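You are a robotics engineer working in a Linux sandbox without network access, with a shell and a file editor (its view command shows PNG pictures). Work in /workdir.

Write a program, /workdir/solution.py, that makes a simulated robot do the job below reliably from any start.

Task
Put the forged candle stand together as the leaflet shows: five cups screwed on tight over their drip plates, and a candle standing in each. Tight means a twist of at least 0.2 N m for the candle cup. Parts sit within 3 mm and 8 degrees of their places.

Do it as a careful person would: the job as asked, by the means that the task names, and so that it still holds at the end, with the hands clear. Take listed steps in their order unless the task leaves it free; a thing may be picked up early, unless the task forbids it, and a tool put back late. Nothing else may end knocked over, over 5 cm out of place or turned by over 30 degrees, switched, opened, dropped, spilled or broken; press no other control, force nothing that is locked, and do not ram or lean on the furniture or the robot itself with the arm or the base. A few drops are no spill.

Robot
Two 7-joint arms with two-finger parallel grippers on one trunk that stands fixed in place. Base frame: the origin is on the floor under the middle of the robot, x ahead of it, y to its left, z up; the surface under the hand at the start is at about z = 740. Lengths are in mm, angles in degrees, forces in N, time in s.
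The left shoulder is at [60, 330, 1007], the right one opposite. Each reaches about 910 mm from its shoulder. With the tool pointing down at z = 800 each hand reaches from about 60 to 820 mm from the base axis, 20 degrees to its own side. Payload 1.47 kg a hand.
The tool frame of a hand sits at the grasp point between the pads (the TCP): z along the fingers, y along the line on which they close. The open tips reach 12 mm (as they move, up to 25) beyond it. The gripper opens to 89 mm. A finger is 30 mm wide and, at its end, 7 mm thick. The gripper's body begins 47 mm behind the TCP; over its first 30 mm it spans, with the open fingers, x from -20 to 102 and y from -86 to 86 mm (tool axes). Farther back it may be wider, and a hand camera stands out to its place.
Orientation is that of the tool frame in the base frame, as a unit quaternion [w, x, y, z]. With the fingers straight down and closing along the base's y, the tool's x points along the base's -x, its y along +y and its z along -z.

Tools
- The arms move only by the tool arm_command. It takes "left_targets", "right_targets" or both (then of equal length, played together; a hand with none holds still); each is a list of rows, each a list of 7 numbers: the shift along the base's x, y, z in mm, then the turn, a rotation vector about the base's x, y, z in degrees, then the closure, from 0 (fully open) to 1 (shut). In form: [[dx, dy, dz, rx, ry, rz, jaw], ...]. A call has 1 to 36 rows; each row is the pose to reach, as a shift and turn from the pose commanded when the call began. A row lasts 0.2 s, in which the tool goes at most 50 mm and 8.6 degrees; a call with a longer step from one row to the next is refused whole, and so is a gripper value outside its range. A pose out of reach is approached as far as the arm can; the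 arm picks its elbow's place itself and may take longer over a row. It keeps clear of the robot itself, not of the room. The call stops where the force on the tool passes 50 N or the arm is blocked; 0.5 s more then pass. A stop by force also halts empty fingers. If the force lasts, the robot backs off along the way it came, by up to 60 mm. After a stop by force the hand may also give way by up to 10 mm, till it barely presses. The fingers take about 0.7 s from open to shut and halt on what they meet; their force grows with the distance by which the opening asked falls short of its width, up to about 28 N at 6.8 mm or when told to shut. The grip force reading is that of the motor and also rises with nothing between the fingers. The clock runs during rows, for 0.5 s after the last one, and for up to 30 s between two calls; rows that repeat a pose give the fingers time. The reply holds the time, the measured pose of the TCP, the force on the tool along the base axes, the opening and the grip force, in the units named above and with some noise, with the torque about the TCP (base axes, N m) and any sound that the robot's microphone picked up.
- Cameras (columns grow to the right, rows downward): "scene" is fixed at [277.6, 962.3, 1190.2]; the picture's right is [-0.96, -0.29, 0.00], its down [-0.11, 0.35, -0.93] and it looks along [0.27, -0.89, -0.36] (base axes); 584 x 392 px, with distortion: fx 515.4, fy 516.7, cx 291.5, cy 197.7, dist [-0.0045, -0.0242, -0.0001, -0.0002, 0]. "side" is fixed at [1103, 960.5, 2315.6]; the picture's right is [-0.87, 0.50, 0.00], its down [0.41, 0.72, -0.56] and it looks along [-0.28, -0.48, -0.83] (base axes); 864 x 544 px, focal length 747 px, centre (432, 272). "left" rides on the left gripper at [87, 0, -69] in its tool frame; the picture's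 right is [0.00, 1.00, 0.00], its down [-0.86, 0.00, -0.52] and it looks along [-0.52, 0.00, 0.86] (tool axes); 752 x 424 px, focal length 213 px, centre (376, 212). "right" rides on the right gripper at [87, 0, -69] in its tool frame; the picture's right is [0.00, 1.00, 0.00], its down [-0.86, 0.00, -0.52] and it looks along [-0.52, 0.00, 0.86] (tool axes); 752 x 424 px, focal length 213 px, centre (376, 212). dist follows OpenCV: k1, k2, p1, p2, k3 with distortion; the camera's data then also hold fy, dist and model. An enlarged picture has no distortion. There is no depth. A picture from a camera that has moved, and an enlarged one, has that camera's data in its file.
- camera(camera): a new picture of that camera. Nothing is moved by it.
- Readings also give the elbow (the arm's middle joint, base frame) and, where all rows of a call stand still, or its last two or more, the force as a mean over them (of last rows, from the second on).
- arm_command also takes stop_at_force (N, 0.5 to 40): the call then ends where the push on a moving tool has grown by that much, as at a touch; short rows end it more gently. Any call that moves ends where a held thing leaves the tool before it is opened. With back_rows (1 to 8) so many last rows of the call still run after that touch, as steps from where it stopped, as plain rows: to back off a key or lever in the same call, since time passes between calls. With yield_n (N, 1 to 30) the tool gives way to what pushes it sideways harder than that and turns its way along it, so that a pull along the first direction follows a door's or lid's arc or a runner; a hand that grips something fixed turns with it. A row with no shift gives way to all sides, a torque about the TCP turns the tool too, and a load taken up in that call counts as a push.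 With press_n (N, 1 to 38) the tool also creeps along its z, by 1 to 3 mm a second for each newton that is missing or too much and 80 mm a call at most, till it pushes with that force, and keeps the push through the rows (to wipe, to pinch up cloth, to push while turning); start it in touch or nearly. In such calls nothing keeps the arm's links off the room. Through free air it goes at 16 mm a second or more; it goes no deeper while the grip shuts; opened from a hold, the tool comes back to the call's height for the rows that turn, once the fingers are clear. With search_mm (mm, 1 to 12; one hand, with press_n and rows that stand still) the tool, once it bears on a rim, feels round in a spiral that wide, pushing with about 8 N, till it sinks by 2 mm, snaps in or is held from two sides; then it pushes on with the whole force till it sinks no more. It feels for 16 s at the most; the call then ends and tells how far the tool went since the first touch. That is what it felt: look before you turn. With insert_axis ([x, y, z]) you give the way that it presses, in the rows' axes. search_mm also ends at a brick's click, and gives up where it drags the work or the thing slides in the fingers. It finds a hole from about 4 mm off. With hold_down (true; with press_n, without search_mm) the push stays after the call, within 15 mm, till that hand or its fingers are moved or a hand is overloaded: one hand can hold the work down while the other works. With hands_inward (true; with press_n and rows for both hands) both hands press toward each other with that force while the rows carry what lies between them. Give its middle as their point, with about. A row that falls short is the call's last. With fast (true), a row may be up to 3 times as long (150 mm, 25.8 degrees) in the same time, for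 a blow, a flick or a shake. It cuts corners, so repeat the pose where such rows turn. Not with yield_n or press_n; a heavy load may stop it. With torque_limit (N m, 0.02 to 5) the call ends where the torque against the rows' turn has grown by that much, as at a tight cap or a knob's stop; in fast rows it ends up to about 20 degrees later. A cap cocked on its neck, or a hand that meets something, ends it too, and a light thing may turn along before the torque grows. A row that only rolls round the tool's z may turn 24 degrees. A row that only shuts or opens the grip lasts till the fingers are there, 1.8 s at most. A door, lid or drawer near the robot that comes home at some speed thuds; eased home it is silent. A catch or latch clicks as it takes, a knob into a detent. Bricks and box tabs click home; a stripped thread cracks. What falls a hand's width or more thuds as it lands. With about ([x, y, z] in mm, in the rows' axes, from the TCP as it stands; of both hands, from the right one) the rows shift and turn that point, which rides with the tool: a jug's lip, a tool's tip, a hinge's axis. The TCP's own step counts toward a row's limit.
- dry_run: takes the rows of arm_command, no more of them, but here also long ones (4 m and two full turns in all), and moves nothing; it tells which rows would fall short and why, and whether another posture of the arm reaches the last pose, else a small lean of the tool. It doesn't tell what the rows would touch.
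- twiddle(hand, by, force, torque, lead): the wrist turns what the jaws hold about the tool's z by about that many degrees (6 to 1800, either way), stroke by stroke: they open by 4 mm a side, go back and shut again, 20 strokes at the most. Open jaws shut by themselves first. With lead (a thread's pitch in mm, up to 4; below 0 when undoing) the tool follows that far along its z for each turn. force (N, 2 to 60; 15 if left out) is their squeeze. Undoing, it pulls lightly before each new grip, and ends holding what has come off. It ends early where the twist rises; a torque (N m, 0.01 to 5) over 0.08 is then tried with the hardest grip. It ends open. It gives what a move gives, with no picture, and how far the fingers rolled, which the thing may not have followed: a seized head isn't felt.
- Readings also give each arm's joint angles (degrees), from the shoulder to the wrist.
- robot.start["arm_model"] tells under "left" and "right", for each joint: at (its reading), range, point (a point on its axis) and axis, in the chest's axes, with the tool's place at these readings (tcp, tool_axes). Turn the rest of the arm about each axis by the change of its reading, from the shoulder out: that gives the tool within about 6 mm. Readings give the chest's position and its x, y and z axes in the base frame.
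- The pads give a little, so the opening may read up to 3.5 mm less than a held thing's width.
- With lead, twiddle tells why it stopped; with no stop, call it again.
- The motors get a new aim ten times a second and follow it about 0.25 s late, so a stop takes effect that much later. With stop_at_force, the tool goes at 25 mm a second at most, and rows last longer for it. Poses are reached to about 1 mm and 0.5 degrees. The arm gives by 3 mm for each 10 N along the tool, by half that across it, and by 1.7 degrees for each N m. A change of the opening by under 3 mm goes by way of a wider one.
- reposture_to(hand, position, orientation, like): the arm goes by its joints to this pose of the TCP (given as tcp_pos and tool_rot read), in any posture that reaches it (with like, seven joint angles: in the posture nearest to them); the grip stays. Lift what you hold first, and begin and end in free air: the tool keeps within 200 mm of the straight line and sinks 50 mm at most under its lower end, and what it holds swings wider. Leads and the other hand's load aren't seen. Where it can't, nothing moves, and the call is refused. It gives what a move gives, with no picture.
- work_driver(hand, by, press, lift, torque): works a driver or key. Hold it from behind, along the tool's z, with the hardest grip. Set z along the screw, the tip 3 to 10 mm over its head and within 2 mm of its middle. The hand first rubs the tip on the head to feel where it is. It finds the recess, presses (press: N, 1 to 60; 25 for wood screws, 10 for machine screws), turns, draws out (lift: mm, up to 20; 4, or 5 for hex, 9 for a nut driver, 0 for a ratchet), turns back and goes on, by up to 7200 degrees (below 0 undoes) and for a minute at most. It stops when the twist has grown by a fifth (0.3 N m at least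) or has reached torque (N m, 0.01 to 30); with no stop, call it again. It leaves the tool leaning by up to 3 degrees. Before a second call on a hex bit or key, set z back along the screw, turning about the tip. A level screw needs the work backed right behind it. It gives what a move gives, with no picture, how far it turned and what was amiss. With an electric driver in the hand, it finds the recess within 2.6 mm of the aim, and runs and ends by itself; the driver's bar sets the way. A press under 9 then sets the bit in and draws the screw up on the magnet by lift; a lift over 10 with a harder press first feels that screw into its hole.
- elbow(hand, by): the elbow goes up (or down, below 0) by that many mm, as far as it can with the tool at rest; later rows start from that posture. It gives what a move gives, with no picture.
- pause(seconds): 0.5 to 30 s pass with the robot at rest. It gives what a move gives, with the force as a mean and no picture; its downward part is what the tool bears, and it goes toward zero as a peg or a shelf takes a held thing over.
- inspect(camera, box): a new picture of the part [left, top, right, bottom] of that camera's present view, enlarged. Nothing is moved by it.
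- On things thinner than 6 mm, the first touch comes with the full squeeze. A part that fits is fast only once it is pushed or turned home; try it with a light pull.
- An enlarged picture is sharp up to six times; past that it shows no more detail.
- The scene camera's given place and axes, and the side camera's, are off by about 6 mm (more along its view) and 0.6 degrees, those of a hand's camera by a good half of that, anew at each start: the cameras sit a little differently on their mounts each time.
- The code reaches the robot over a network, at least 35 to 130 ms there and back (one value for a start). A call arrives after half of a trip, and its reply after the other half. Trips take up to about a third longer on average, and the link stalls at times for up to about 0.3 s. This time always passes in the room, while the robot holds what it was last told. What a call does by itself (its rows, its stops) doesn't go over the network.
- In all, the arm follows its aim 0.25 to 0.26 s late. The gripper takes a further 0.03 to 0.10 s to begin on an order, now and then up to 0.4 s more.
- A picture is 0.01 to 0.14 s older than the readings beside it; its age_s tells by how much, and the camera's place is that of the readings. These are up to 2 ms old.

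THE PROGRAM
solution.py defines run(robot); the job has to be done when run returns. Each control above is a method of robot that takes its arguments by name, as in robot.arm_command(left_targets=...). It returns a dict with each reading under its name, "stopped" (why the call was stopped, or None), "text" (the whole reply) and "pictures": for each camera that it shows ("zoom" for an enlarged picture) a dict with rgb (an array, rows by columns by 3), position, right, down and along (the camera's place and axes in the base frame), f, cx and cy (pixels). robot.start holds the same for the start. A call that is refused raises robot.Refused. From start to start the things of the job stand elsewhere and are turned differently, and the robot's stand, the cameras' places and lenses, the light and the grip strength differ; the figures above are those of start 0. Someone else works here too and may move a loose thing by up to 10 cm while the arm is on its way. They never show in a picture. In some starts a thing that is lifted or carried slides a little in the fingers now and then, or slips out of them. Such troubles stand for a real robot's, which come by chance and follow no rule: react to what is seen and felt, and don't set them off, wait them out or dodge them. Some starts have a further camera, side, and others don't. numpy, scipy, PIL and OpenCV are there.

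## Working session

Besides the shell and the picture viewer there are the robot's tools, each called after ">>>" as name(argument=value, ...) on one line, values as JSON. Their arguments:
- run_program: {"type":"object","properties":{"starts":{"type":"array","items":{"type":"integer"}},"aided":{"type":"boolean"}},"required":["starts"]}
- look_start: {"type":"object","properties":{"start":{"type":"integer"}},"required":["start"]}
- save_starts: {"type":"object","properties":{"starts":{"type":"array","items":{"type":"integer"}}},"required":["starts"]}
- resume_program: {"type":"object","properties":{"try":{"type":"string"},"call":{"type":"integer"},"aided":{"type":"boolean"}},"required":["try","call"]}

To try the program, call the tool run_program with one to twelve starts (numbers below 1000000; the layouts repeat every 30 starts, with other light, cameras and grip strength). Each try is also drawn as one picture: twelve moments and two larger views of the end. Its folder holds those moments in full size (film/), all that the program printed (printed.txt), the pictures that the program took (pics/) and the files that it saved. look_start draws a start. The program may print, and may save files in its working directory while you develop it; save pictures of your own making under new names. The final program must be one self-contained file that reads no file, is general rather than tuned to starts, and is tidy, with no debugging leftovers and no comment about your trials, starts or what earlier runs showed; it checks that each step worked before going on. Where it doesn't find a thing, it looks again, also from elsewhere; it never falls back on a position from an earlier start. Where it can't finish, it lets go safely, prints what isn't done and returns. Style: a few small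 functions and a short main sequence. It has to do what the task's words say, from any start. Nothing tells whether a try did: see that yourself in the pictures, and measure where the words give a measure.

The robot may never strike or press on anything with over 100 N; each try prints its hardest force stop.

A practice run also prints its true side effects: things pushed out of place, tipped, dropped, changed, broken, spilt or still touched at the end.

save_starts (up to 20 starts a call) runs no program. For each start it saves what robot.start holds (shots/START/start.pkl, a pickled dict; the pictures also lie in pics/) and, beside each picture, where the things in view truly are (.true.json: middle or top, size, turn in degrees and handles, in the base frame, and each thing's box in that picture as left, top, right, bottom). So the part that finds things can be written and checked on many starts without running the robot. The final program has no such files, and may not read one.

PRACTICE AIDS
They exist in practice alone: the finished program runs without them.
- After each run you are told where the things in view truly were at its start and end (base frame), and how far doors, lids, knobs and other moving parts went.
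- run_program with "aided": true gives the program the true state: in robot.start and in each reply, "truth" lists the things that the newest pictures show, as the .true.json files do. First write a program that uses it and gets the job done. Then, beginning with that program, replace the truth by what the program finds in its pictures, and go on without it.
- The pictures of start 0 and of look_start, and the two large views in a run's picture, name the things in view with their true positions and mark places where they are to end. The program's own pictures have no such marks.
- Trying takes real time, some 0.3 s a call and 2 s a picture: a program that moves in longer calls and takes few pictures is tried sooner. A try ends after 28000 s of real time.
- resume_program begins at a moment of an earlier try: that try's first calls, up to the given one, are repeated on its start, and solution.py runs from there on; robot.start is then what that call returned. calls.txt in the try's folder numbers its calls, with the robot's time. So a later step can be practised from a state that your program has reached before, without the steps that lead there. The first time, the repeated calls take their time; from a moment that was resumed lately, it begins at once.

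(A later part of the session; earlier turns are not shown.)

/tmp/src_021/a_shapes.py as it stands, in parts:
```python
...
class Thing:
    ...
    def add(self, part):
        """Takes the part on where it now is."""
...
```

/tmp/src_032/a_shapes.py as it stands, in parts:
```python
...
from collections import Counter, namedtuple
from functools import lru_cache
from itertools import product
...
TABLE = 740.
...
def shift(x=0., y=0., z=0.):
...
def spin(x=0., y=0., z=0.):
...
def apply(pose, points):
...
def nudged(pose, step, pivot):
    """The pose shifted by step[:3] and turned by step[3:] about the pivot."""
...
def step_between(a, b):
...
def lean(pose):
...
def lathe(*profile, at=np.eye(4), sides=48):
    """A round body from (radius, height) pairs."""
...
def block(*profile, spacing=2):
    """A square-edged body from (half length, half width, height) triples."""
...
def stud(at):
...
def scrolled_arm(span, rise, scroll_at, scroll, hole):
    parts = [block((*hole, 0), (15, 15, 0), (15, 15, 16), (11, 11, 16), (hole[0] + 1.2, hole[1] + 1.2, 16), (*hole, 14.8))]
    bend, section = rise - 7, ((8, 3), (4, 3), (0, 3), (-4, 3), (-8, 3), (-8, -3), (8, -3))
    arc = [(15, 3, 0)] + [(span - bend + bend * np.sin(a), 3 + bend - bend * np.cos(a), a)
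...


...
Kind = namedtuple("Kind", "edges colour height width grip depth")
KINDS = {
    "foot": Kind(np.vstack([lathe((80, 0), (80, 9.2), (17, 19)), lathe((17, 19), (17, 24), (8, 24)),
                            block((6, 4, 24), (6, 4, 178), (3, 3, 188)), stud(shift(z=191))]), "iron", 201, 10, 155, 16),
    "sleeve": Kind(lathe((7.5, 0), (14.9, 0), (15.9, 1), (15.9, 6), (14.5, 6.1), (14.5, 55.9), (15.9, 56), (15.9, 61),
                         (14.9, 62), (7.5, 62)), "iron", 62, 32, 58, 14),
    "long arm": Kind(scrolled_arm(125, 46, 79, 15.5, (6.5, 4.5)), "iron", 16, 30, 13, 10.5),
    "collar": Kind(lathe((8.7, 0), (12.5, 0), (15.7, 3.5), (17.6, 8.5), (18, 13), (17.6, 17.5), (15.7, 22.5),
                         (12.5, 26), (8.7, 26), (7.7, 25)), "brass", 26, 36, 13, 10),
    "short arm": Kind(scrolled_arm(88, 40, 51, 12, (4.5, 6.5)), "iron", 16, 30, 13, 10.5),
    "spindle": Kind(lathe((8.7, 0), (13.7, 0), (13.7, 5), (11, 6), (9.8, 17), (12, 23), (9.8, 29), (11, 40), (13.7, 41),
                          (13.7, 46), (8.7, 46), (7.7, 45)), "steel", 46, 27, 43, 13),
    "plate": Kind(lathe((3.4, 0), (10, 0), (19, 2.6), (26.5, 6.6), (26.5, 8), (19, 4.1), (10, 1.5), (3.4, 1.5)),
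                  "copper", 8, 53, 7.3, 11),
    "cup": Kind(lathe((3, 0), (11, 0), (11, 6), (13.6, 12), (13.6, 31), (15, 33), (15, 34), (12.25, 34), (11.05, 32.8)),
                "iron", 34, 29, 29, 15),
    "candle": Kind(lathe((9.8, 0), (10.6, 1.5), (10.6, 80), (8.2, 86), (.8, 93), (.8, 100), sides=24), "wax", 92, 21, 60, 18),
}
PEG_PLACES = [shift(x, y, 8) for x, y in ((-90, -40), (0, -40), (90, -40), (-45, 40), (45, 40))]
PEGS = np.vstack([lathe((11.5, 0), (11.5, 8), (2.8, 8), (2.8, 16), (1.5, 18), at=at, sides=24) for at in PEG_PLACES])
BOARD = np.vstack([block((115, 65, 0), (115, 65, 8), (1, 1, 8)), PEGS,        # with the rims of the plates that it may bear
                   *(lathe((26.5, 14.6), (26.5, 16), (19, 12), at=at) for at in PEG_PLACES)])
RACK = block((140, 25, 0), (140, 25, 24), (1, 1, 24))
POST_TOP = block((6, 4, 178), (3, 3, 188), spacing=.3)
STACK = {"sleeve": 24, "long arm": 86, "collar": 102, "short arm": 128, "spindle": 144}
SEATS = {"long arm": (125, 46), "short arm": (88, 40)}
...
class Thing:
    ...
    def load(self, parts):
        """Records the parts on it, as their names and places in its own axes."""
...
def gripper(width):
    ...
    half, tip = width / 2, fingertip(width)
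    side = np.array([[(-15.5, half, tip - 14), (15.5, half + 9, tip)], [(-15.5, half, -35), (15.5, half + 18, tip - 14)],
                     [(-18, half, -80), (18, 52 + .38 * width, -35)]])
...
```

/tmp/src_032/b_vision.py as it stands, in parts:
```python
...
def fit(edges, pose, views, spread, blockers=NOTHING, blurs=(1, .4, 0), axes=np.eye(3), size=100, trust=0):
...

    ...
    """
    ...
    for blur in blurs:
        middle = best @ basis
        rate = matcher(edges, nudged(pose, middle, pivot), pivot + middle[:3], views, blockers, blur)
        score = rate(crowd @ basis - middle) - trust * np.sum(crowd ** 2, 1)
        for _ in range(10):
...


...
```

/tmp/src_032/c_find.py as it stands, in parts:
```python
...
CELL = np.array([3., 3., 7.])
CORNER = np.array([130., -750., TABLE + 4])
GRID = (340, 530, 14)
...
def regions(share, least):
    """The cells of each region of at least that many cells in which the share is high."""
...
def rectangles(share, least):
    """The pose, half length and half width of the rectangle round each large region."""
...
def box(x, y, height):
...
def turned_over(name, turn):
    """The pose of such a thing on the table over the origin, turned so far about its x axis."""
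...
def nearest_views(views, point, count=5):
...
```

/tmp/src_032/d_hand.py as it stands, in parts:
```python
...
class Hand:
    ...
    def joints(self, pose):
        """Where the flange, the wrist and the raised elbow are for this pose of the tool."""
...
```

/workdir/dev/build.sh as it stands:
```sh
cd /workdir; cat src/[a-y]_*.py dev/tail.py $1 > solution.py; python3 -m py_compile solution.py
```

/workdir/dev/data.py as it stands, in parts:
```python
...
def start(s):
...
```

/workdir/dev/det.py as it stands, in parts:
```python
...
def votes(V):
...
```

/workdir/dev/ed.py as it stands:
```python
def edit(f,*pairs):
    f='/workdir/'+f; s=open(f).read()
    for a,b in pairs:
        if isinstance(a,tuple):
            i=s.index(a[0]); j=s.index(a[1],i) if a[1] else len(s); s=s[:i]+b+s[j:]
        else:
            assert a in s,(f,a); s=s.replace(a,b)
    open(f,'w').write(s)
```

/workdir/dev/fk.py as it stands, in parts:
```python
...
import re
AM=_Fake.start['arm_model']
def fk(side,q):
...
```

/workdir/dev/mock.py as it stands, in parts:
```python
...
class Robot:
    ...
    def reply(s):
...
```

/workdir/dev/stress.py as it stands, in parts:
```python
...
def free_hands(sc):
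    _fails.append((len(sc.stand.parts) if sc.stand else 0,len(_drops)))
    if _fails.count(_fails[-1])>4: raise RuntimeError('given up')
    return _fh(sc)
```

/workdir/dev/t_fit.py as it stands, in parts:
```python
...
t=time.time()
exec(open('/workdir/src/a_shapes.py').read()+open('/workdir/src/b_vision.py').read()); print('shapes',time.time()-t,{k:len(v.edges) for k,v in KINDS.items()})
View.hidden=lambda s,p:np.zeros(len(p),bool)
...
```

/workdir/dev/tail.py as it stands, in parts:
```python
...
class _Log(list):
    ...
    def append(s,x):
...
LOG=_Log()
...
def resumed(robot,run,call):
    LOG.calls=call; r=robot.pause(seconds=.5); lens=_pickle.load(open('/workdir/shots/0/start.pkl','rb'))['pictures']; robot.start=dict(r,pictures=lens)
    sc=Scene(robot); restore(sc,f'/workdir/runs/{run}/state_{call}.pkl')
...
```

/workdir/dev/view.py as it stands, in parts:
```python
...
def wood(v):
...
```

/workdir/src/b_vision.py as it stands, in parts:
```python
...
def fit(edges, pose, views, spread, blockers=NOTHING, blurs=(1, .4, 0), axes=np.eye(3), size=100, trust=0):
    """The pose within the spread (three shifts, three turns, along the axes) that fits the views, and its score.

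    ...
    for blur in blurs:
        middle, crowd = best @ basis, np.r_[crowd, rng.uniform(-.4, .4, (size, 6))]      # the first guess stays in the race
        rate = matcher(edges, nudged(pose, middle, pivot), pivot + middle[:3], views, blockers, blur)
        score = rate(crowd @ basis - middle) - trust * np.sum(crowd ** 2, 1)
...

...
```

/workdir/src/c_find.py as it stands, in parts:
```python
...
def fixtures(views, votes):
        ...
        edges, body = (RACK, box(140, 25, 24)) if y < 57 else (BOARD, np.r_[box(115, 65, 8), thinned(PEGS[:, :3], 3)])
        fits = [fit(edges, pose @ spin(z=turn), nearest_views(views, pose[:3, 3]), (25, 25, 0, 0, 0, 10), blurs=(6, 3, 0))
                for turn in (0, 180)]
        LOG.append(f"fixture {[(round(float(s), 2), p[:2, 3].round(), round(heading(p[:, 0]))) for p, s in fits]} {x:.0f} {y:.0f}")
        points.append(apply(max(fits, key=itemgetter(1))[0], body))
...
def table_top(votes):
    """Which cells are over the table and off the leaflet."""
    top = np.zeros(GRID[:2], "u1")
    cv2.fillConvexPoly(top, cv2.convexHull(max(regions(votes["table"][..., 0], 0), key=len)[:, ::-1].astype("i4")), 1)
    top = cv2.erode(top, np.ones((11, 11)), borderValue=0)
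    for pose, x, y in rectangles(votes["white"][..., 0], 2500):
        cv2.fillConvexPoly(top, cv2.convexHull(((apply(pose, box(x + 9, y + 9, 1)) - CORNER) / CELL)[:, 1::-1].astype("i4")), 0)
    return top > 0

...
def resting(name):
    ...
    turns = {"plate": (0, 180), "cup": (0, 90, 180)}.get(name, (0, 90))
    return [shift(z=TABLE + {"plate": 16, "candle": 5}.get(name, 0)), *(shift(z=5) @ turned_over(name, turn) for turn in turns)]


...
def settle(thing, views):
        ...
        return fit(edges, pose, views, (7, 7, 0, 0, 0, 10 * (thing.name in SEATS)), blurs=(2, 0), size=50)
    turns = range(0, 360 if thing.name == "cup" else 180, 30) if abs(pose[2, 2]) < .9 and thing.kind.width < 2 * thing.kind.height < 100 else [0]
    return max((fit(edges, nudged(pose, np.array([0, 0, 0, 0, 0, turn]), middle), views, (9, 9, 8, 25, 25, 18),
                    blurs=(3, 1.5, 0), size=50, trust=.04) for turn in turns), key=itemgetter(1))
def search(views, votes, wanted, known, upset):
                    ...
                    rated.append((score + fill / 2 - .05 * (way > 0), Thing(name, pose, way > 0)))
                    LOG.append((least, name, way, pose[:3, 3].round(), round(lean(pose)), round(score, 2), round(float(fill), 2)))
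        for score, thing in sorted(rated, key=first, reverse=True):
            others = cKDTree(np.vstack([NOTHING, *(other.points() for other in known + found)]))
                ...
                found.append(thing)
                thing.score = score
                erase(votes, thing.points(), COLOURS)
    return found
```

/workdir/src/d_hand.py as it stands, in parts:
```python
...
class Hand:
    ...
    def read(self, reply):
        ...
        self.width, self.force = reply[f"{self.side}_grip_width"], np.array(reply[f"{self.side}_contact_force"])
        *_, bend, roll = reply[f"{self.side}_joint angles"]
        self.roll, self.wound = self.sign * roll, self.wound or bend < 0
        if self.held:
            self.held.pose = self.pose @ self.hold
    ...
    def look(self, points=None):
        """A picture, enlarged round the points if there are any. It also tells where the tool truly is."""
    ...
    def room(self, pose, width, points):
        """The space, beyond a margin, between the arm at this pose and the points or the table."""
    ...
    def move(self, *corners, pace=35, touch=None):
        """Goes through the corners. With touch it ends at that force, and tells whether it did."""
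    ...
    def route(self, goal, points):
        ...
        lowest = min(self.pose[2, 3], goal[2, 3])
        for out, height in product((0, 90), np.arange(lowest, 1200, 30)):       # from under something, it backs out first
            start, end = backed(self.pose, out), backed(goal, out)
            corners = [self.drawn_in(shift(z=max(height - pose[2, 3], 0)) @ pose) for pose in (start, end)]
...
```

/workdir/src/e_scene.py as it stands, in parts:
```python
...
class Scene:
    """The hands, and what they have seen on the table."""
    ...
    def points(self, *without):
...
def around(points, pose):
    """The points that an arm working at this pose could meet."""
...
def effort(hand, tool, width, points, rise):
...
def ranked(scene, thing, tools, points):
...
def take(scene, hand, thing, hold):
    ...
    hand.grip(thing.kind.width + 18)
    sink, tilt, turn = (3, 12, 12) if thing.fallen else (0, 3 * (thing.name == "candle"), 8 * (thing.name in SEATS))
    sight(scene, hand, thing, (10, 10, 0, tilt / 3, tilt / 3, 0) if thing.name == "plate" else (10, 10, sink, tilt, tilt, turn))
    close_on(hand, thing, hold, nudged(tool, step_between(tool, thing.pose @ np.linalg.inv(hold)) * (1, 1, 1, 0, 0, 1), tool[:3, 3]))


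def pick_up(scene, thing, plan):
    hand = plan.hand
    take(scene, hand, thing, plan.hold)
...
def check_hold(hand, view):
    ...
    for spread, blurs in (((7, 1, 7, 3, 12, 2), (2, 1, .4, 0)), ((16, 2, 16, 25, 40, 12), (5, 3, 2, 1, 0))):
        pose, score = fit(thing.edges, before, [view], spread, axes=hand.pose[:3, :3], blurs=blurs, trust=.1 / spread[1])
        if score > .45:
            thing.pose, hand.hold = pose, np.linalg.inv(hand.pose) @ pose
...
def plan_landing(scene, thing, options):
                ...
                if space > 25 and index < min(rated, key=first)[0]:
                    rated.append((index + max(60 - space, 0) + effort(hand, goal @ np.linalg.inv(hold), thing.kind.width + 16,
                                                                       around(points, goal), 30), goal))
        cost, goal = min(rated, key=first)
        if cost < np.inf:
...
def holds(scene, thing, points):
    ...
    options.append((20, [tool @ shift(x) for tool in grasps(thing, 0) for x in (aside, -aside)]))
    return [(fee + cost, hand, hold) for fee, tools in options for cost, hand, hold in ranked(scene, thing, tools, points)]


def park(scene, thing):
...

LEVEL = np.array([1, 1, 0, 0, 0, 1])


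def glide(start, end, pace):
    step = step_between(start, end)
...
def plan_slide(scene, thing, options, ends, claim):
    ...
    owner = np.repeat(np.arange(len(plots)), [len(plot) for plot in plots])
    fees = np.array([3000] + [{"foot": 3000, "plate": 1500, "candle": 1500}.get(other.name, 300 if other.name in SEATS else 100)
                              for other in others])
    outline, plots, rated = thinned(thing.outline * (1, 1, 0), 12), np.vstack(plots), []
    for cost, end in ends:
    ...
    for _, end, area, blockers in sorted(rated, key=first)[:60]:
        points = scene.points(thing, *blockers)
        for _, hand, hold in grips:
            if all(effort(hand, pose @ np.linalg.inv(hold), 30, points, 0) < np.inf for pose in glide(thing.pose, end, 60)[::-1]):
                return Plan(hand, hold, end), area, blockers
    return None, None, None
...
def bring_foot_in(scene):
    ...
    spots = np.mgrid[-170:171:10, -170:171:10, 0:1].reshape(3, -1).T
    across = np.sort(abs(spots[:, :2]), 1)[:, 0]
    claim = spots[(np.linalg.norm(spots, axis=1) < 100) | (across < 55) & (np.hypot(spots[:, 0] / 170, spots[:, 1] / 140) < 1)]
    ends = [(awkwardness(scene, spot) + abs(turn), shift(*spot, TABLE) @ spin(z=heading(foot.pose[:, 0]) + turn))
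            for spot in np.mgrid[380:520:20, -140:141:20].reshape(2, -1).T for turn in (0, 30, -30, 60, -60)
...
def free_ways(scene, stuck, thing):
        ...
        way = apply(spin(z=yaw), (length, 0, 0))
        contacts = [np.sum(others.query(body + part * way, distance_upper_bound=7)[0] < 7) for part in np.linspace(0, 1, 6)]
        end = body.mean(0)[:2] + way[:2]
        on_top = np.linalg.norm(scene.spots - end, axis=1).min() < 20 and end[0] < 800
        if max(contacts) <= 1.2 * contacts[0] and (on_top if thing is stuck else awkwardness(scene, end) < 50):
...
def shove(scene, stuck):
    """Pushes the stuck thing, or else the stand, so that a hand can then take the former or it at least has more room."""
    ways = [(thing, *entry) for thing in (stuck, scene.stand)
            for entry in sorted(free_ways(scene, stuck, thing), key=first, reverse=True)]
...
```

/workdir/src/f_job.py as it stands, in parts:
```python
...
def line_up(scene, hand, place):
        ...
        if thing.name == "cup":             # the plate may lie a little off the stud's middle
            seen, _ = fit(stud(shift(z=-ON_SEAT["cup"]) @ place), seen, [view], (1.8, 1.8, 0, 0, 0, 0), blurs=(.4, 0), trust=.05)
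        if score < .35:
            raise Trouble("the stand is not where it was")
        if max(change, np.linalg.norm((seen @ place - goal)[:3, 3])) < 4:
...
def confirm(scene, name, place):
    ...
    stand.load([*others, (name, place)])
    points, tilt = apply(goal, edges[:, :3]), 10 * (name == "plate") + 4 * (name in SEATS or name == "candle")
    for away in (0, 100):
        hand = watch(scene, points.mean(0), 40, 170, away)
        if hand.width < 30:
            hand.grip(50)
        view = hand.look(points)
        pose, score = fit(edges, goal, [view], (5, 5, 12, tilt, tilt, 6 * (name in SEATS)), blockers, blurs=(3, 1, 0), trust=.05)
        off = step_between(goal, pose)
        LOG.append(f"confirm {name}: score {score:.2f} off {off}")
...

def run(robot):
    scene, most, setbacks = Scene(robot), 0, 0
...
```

```bash
cd /workdir && cp -r src /tmp/src_039 && python3 - <<'E'
import pickle,sys
sys.path.insert(0,'dev')
s=pickle.load(open('shots/0/start.pkl','rb'))
print(s['arm_model']['left']['range'],s['arm_model']['right']['range'])
from ed import edit
edit('src/d_hand.py',("""        *_, bend, roll = reply[f"{self.side}_joint angles"]
        self.roll, self.wound = self.sign * roll, self.wound or bend < 0
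""","""        joints = reply[f"{self.side}_joint angles"]
        self.roll = self.sign * joints[6]
        self.wound |= joints[5] < 0 or max(abs(joints[0]), abs(joints[2])) > 120      # out of the working posture
"""))
E
sed -n '/wound/p' src/*.py; grep -n "q=" runs/039_start48/moves.txt | grep left | awk -F'q=' '{print $2}' | cut -c1-40 | sed -n '60,130p' | paste - - - 
```

```text
[[-175.0, 175.0], [-116.0, 118.0], [-175.0, 175.0], [-3.0, 181.0], [-175.0, 175.0], [-95.0, 178.0], [-175.0, 175.0]] [[-175.0, 175.0], [-116.0, 118.0], [-175.0, 175.0], [-3.0, 181.0], [-175.0, 175.0], [-95.0, 178.0], [-175.0, 175.0]]
        self.held, self.hold, self.jaw, self.wound = None, None, 0., False
        self.wound |= joints[5] < 0 or max(abs(joints[0]), abs(joints[2])) > 120      # out of the working posture
            self.wound |= not stopped and abs(miss).max() > 12
        self.lag, self.wound = np.zeros(6), False
            if not other.held and (other.wound or other is not hand and not other.rests()):
            if hand.wound:
[-138  -53  119   87   48   70  -28] 	[-41 -37  63 116  33  84 -23] 	[-41 -37  64 118  33  82 -24] 
[-41 -37  64 120  34  80 -24] 	[-46 -36  79 132  41  63 -27] 	[-46 -36  79 132  41  63 -27] 
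[-43 -37  73 128  38  69 -26] 	[-63 -33  96 121  38  62 -32] 	[-172  -64  115   58   70   80  -75] 
[-171  -66  116   61   71   78  -76] 	[-171  -66  116   61   71   77  -76] 	[-170  -68  117   62   72   75  -77] 
[-172  -72  118   59   74   73  -76] 	[-172  -72  118   59   74   73  -77] 	[-166  -68  117   72   74   71  -82] 
[-166  -68  117   72   74   71  -83] 	[-165  -63  114   74   72   75  -82] 	[-173  -72  122   46   70   84  -95] 
[-173  -72  122   46   70   84  -95] 	[-172  -73  122   46   70   82  -96] 	[-172  -77  123   45   72   79  -96] 
[-172  -77  123   45   72   79  -96] 	[-173  -75  122   43   71   82  -94] 	[-49 -56  59 130  61  88 -89] 
[-49 -55  62 131  63  86 -89] 	[-48 -56  62 132  64  85 -89] 	[-50 -56  73 138  72  77 -94] 
[-50 -56  73 138  72  77 -94] 	[-49 -57  66 137  67  81 -93] 	[-58 -63  77 123  61  86 -63] 
[-155  -64  102   66   62   91  -24] 	[-153  -70  106   73   66   82  -26] 	[-153  -70  106   73   66   82  -26] 
[-153  -72  107   73   67   80  -27] 	[-153  -75  109   74   70   77  -27] 	[-153  -75  109   74   70   77  -27] 
[-153  -72  107   74   68   80  -27] 	[-56 -62  65 119  54  96 -39] 	[-56 -63  67 121  55  93 -40] 
[-55 -63  67 122  56  93 -40] 	[-55 -66  76 129  63  86 -42] 	[-55 -66  76 129  63  86 -42] 
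[-55 -65  70 126  59  90 -41] 	[-58 -63  77 123  60  86 -49] 	[-118  -60   72  124   56   88   15] 
[-120  -65   88  132   69   75   11] 	[-120  -65   88  132   69   75   11] 	[-121  -65   91  132   71   73   10] 
[-123  -67   97  132   77   70    8] 	[-123  -67   97  132   77   70    8] 	[-121  -65   92  132   72   72   10] 
[-59 -67  64 118  57 100   3] 	[-58 -68  65 121  58  98   3] 	[-58 -68  66 122  59  97   3] 
[-57 -72  74 128  66  91   1] 	[-57 -73  74 128  66  91   1] 	[-58 -71  69 125  62  94   2] 
[-62 -66  70 120  60  94  -7] 	[-84 -59  86 127  62  74 -43] 	[-84 -59  86 128  62  74 -43] 
[-85 -59  90 128  64  72 -44] 	[-87 -61  96 129  69  68 -46] 	[-87 -61  96 129  69  68 -46] 
[-85 -59  90 128  65  71 -44] 	[-55 -56  64 115  48  96 -36] 	[-55 -58  65 118  50  94 -38] 
[-55 -58  66 119  50  93 -38] 	[-54 -60  72 126  56  86 -39] 	[-54 -60  72 126  56  86 -39] 
[-54 -58  68 121  52  90 -38] 	[-57 -56  72 118  52  87 -44] 	
```

```bash
cd /workdir && grep -v "LOG.append" -h src/[a-y]_*.py | awk 'length>120' | wc -l; grep -n "" src/[a-y]_*.py | grep -v LOG.append | awk -F: '{l=$0; sub(/^[^:]*:[^:]*:/,"",l); if (length(l)>120) print length(l)" "$1":"$2}' | tr '\n' ' '; python3 -m pyflakes --version; python3 -m pycodestyle --version; python3 -m flake8 --version
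```

```text
24
123 src/a_shapes.py:114 121 src/a_shapes.py:132 126 src/a_shapes.py:145 124 src/a_shapes.py:149 121 src/a_shapes.py:204 122 src/a_shapes.py:207 124 src/b_vision.py:106 122 src/c_find.py:102 128 src/c_find.py:115 128 src/c_find.py:128 145 src/c_find.py:182 122 src/d_hand.py:158 128 src/e_scene.py:215 133 src/e_scene.py:216 121 src/e_scene.py:237 126 src/e_scene.py:277 123 src/e_scene.py:315 128 src/e_scene.py:397 130 src/e_scene.py:412 127 src/e_scene.py:452 124 src/e_scene.py:489 122 src/e_scene.py:517 129 src/f_job.py:76 129 src/f_job.py:141 
python3.13: No module named pyflakes
python3.13: No module named pycodestyle
python3.13: No module named flake8
```

View /workdir/start0/pics/000_side.png

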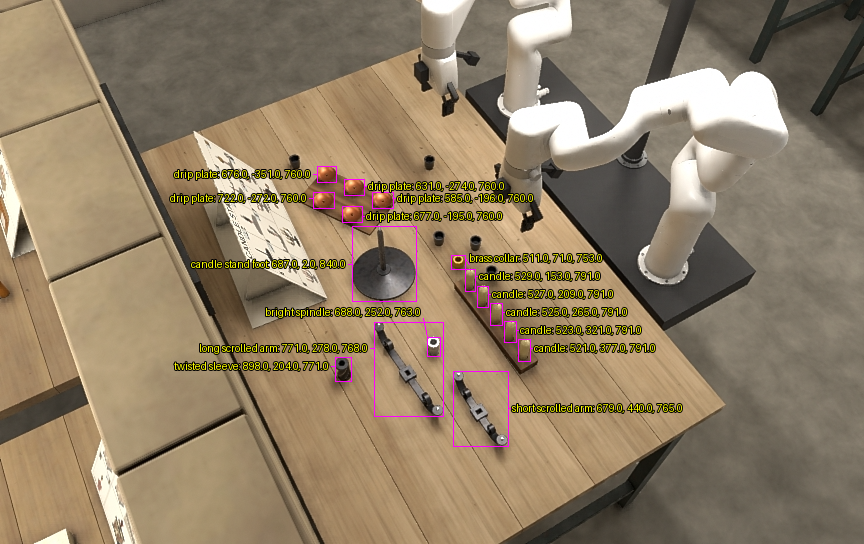

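```bash
cd /workdir && python3 - <<'E'
import sys
sys.path.insert(0,'dev')
from ed import edit
edit('src/a_shapes.py',
("""    parts = [block((*hole, 0), (15, 15, 0), (15, 15, 16), (11, 11, 16), (hole[0] + 1.2, hole[1] + 1.2, 16), (*hole, 14.8))]
""","""    mouth = np.add(hole, 1.2)
    parts = [block((*hole, 0), (15, 15, 0), (15, 15, 16), (11, 11, 16), (*mouth, 16), (*hole, 14.8))]
"""),
(("KINDS = {","RACK = "),'''KINDS = {
    "foot": Kind(np.vstack([lathe((80, 0), (80, 9.2), (17, 19)), lathe((17, 19), (17, 24), (8, 24)),
                            block((6, 4, 24), (6, 4, 178), (3, 3, 188)), stud(shift(z=191))]),
                 "iron", 201, 10, 155, 16),
    "sleeve": Kind(lathe((7.5, 0), (14.9, 0), (15.9, 1), (15.9, 6), (14.5, 6.1), (14.5, 55.9), (15.9, 56), (15.9, 61),
                         (14.9, 62), (7.5, 62)), "iron", 62, 32, 58, 14),
    "long arm": Kind(scrolled_arm(125, 46, 79, 15.5, (6.5, 4.5)), "iron", 16, 30, 13, 10.5),
    "collar": Kind(lathe((8.7, 0), (12.5, 0), (15.7, 3.5), (17.6, 8.5), (18, 13), (17.6, 17.5), (15.7, 22.5),
                         (12.5, 26), (8.7, 26), (7.7, 25)), "brass", 26, 36, 13, 10),
    "short arm": Kind(scrolled_arm(88, 40, 51, 12, (4.5, 6.5)), "iron", 16, 30, 13, 10.5),
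    "spindle": Kind(lathe((8.7, 0), (13.7, 0), (13.7, 5), (11, 6), (9.8, 17), (12, 23), (9.8, 29), (11, 40), (13.7, 41),
                          (13.7, 46), (8.7, 46), (7.7, 45)), "steel", 46, 27, 43, 13),
    "plate": Kind(lathe((3.4, 0), (10, 0), (19, 2.6), (26.5, 6.6), (26.5, 8), (19, 4.1), (10, 1.5), (3.4, 1.5)),
                  "copper", 8, 53, 7.3, 11),
    "cup": Kind(lathe((3, 0), (11, 0), (11, 6), (13.6, 12), (13.6, 31), (15, 33), (15, 34), (12.25, 34), (11.05, 32.8)),
                "iron", 34, 29, 29, 15),
    "candle": Kind(lathe((9.8, 0), (10.6, 1.5), (10.6, 80), (8.2, 86), (.8, 93), (.8, 100), sides=24),
                   "wax", 92, 21, 60, 18),
}
PEG_PLACES = [shift(x, y, 8) for x, y in ((-90, -40), (0, -40), (90, -40), (-45, 40), (45, 40))]
PEGS = np.vstack([lathe((11.5, 0), (11.5, 8), (2.8, 8), (2.8, 16), (1.5, 18), at=at, sides=24) for at in PEG_PLACES])
BOARD = np.vstack([block((115, 65, 0), (115, 65, 8), (1, 1, 8)), PEGS,      # with the rims of the plates on it
                   *(lathe((26.5, 14.6), (26.5, 16), (19, 12), at=at) for at in PEG_PLACES)])
'''),
(("    side = np.array([[(-15.5",None),'''    finger = np.array([[(-15.5, half, tip - 14), (15.5, half + 9, tip)],
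                       [(-15.5, half, -35), (15.5, half + 18, tip - 14)],
                       [(-18, half, -80), (18, 52 + .38 * width, -35)]])
    body = [[(-20, -52, -80), (33, 52, -47)], [(-57, -52, -140), (38, 52, -80)], [(-48, -48, -290), (48, 48, -140)]]
    camera = [[(70, -15, -100), (110, 15, -62)], [(36, -15, -125), (95, 15, -90)]]
    return np.r_[finger, np.sort(finger * (1, -1, 1), 1), body, camera]
'''))
edit('src/b_vision.py',
("""        middle, crowd = best @ basis, np.r_[crowd, rng.uniform(-.4, .4, (size, 6))]      # the first guess stays in the race
""","""        middle = best @ basis
        crowd = np.r_[crowd, rng.uniform(-.4, .4, (size, 6))]       # the first guess stays in the race
"""))
edit('src/c_find.py',
("""        fits = [fit(edges, pose @ spin(z=turn), nearest_views(views, pose[:3, 3]), (25, 25, 0, 0, 0, 10), blurs=(6, 3, 0))
                for turn in (0, 180)]
""","""        near = nearest_views(views, pose[:3, 3])
        fits = [fit(edges, pose @ spin(z=turn), near, (25, 25, 0, 0, 0, 10), blurs=(6, 3, 0)) for turn in (0, 180)]
"""),
("""    top = np.zeros(GRID[:2], "u1")
    cv2.fillConvexPoly(top, cv2.convexHull(max(regions(votes["table"][..., 0], 0), key=len)[:, ::-1].astype("i4")), 1)
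    top = cv2.erode(top, np.ones((11, 11)), borderValue=0)
    for pose, x, y in rectangles(votes["white"][..., 0], 2500):
        cv2.fillConvexPoly(top, cv2.convexHull(((apply(pose, box(x + 9, y + 9, 1)) - CORNER) / CELL)[:, 1::-1].astype("i4")), 0)
""","""    top, wood = np.zeros(GRID[:2], "u1"), max(regions(votes["table"][..., 0], 0), key=len)
    cv2.fillConvexPoly(top, cv2.convexHull(wood[:, ::-1].astype("i4")), 1)
    top = cv2.erode(top, np.ones((11, 11)), borderValue=0)
    for pose, x, y in rectangles(votes["white"][..., 0], 2500):
        leaflet = (apply(pose, box(x + 9, y + 9, 1)) - CORNER) / CELL
        cv2.fillConvexPoly(top, cv2.convexHull(leaflet[:, 1::-1].astype("i4")), 0)
"""),
("""    return [shift(z=TABLE + {"plate": 16, "candle": 5}.get(name, 0)), *(shift(z=5) @ turned_over(name, turn) for turn in turns)]
""","""    laid_out = shift(z=TABLE + {"plate": 16, "candle": 5}.get(name, 0))
    return [laid_out, *(shift(z=5) @ turned_over(name, turn) for turn in turns)]
"""),
("""    turns = range(0, 360 if thing.name == "cup" else 180, 30) if abs(pose[2, 2]) < .9 and thing.kind.width < 2 * thing.kind.height < 100 else [0]
""","""    short = abs(pose[2, 2]) < .9 and thing.kind.width < 2 * thing.kind.height < 100
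    turns = range(0, 360 if thing.name == "cup" else 180, 30) if short else [0]
"""),
("""                    LOG.append((least, name, way, pose[:3, 3].round(), round(lean(pose)), round(score, 2), round(float(fill), 2)))
""",""),
("                thing.score = score\n","                thing.score = score; LOG.append(None)\n"))
edit('src/d_hand.py',
("""        for out, height in product((0, 90), np.arange(lowest, 1200, 30)):       # from under something, it backs out first
""","""        for out, height in product((0, 90), np.arange(lowest, 1200, 30)):   # from under something, it backs out first
"""))
edit('src/e_scene.py',
("""    sink, tilt, turn = (3, 12, 12) if thing.fallen else (0, 3 * (thing.name == "candle"), 8 * (thing.name in SEATS))
    sight(scene, hand, thing, (10, 10, 0, tilt / 3, tilt / 3, 0) if thing.name == "plate" else (10, 10, sink, tilt, tilt, turn))
    close_on(hand, thing, hold, nudged(tool, step_between(tool, thing.pose @ np.linalg.inv(hold)) * (1, 1, 1, 0, 0, 1), tool[:3, 3]))
""","""    sink, tilt, turn = (3, 12, 12) if thing.fallen else (0, 3 * (thing.name == "candle"), 8 * (thing.name in SEATS))
    if thing.name == "plate":
        sink, tilt, turn = 0, tilt / 3, 0
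    sight(scene, hand, thing, (10, 10, sink, tilt, tilt, turn))
    step = step_between(tool, thing.pose @ np.linalg.inv(hold)) * (1, 1, 1, 0, 0, 1)
    close_on(hand, thing, hold, nudged(tool, step, tool[:3, 3]))
"""),
("""        pose, score = fit(thing.edges, before, [view], spread, axes=hand.pose[:3, :3], blurs=blurs, trust=.1 / spread[1])
""","""        pose, score = fit(thing.edges, before, [view], spread, blurs=blurs, axes=hand.pose[:3, :3],
                          trust=.1 / spread[1])
"""),
("""                    rated.append((index + max(60 - space, 0) + effort(hand, goal @ np.linalg.inv(hold), thing.kind.width + 16,
                                                                       around(points, goal), 30), goal))
""","""                    cost = effort(hand, goal @ np.linalg.inv(hold), thing.kind.width + 16, around(points, goal), 30)
                    rated.append((index + max(60 - space, 0) + cost, goal))
"""),
("""    return [(fee + cost, hand, hold) for fee, tools in options for cost, hand, hold in ranked(scene, thing, tools, points)]
""","""    return [(fee + cost, hand, hold) for fee, tools in options
            for cost, hand, hold in ranked(scene, thing, tools, points)]
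"""),
("""LEVEL = np.array([1, 1, 0, 0, 0, 1])
""","""LEVEL = np.array([1, 1, 0, 0, 0, 1])
# What it costs to have such a thing in the way of a slide. Those under 1000 can be set aside.
FEES = {"fixture": 3000, "foot": 3000, "plate": 1500, "candle": 1500, "long arm": 300, "short arm": 300}
"""),
("""    fees = np.array([3000] + [{"foot": 3000, "plate": 1500, "candle": 1500}.get(other.name, 300 if other.name in SEATS else 100)
                              for other in others])
""","""    fees = np.array([FEES["fixture"], *(FEES.get(other.name, 100) for other in others)])
"""),
("""        points = scene.points(thing, *blockers)
        for _, hand, hold in grips:
            if all(effort(hand, pose @ np.linalg.inv(hold), 30, points, 0) < np.inf for pose in glide(thing.pose, end, 60)[::-1]):
""","""        points, way = scene.points(thing, *blockers), glide(thing.pose, end, 60)[::-1]
        for _, hand, hold in grips:
            if all(effort(hand, pose @ np.linalg.inv(hold), 30, points, 0) < np.inf for pose in way):
"""),
("""    across = np.sort(abs(spots[:, :2]), 1)[:, 0]
    claim = spots[(np.linalg.norm(spots, axis=1) < 100) | (across < 55) & (np.hypot(spots[:, 0] / 170, spots[:, 1] / 140) < 1)]
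""","""    under_arms = (abs(spots[:, :2]).min(1) < 55) & (np.hypot(spots[:, 0] / 170, spots[:, 1] / 140) < 1)
    claim = spots[(np.linalg.norm(spots, axis=1) < 100) | under_arms]
"""),
("""        contacts = [np.sum(others.query(body + part * way, distance_upper_bound=7)[0] < 7) for part in np.linspace(0, 1, 6)]
""","""        contacts = [np.sum(others.query(body + part * way, distance_upper_bound=7)[0] < 7)
                    for part in np.linspace(0, 1, 6)]
"""),
("""    \"\"\"Pushes the stuck thing, or else the stand, so that a hand can then take the former or it at least has more room.\"\"\"
""","""    \"\"\"Pushes the stuck thing, or else the stand, so that a hand can take the thing, or at least it has more room.\"\"\"
"""))
edit('src/f_job.py',
("""            seen, _ = fit(stud(shift(z=-ON_SEAT["cup"]) @ place), seen, [view], (1.8, 1.8, 0, 0, 0, 0), blurs=(.4, 0), trust=.05)
""","""            seen, _ = fit(stud(shift(z=-ON_SEAT["cup"]) @ place), seen, [view], (1.8, 1.8, 0, 0, 0, 0),
                          blurs=(.4, 0), trust=.05)
"""),
("""    points, tilt = apply(goal, edges[:, :3]), 10 * (name == "plate") + 4 * (name in SEATS or name == "candle")
""","""    points, tilt = apply(goal, edges[:, :3]), 10 * (name == "plate") + 4 * (name in SEATS or name == "candle")
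    spread = 5, 5, 12, tilt, tilt, 6 * (name in SEATS)
"""),
("""        view = hand.look(points)
        pose, score = fit(edges, goal, [view], (5, 5, 12, tilt, tilt, 6 * (name in SEATS)), blockers, blurs=(3, 1, 0), trust=.05)
""","""        pose, score = fit(edges, goal, [hand.look(points)], spread, blockers, blurs=(3, 1, 0), trust=.05)
"""),
(("def run(robot):",None),'''def withdraw(scene):
    """Ends with both hands empty and clear. What has no better place is set on whatever is under it."""
    for _ in range(3):
        try:
            return free_hands(scene)
        except Exception as trouble:
            print("Trouble:", trouble)
        for hand in scene.hands:
            with suppress(Trouble):
                if hand.held:
                    hand.move(shift(z=TABLE - 8 - hand.held.points()[:, 2].min()) @ hand.pose, touch=3)
                    let_go(hand)


def run(robot):
    scene, most, setbacks = Scene(robot), 0, 0
    while setbacks < 10:
        try:
            free_hands(scene)
            survey(scene)
            assemble(scene)
            break
        except Exception as trouble:        # whatever went wrong, go on from a fresh look at the table
            print("Trouble:", trouble)
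            LOG.append(f"TROUBLE {trouble}" if isinstance(trouble, Trouble) else "CRASH " + _tb.format_exc()[-400:].replace("\\n", " | "))
            scene.upset = True
            for hand in scene.hands:
                hand.mishaps += [hand.pose, hand.goal]
            done = len(scene.stand.parts) if scene.stand else 0
            most, setbacks = max(most, done), 0 if done > most else setbacks + 1
    withdraw(scene)
    lacking = [name for name, _ in to_do(scene.stand)] if scene.stand else ["everything"]
    print("Not done: " + ", ".join(lacking) if lacking else "The candle stand is together.")
'''))
edit('src/a_shapes.py',("from functools import","from contextlib import suppress\nfrom functools import"))
edit('dev/stress.py',("raise RuntimeError('given up')","raise SystemExit('given up')"))
E
cat > dev/final.sh <<'E'
cd /workdir; cat src/[a-y]_*.py | grep -v "LOG.append" > ${1:-solution.py}; python3 -m py_compile ${1:-solution.py}
E
sh dev/final.sh /tmp/final.py; awk 'length>120{print FILENAME":"NR": "length}' /tmp/final.py; wc -l /tmp/final.py; grep -n "LOG\|_tb" /tmp/final.py
python3 - <<'E'
import ast,collections
src=open('/tmp/final.py').read(); T=ast.parse(src)
names=collections.Counter(n.id for n in ast.walk(T) if isinstance(n,ast.Name) and isinstance(n.ctx,ast.Load))
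attrs=collections.Counter(n.attr for n in ast.walk(T) if isinstance(n,ast.Attribute) and isinstance(n.ctx,ast.Load))
for n in ast.walk(T):
    if isinstance(n,(ast.FunctionDef,ast.ClassDef)) and not names[n.name] and not attrs[n.name]: print('unused def',n.name)
    if isinstance(n,ast.Attribute) and isinstance(n.ctx,ast.Store) and not attrs[n.attr]: print('unused attr',n.attr)
    if isinstance(n,(ast.Import,ast.ImportFrom)):
        for a in n.names:
            if not names[a.asname or a.name]: print('unused import',a.name)
    if isinstance(n,ast.FunctionDef):
        L={m.id for m in ast.walk(n) if isinstance(m,ast.Name) and isinstance(m.ctx,ast.Load)}
        S={m.id for m in ast.walk(n) if isinstance(m,ast.Name) and isinstance(m.ctx,ast.Store)}|{a.arg for a in n.args.args}
        if S-L-{'_','self'}: print('unused local',n.name,S-L-{'_','self'})
for n in T.body:
    if isinstance(n,ast.Assign):
        for m in ast.walk(n.targets[0]):
            if isinstance(m,ast.Name) and not names[m.id]: print('unused const',m.id)
print(sorted(((n.end_lineno-n.lineno+1,n.name) for n in ast.walk(T) if isinstance(n,ast.FunctionDef)),reverse=True)[:8])
E
```

```text
1518 /tmp/final.py
unused def run
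unused def __init__
unused def __init__
unused def __init__
unused def __init__
[(29, 'line_up'), (28, 'guesses'), (28, 'calibrate'), (25, 'plan_slide'), (25, 'matcher'), (24, 'fit'), (23, 'lower'), (22, 'turn_over')]
```

```bash
cd /workdir && sh dev/build.sh && cp -r src /tmp/src_040
```

```text
(no output)
```

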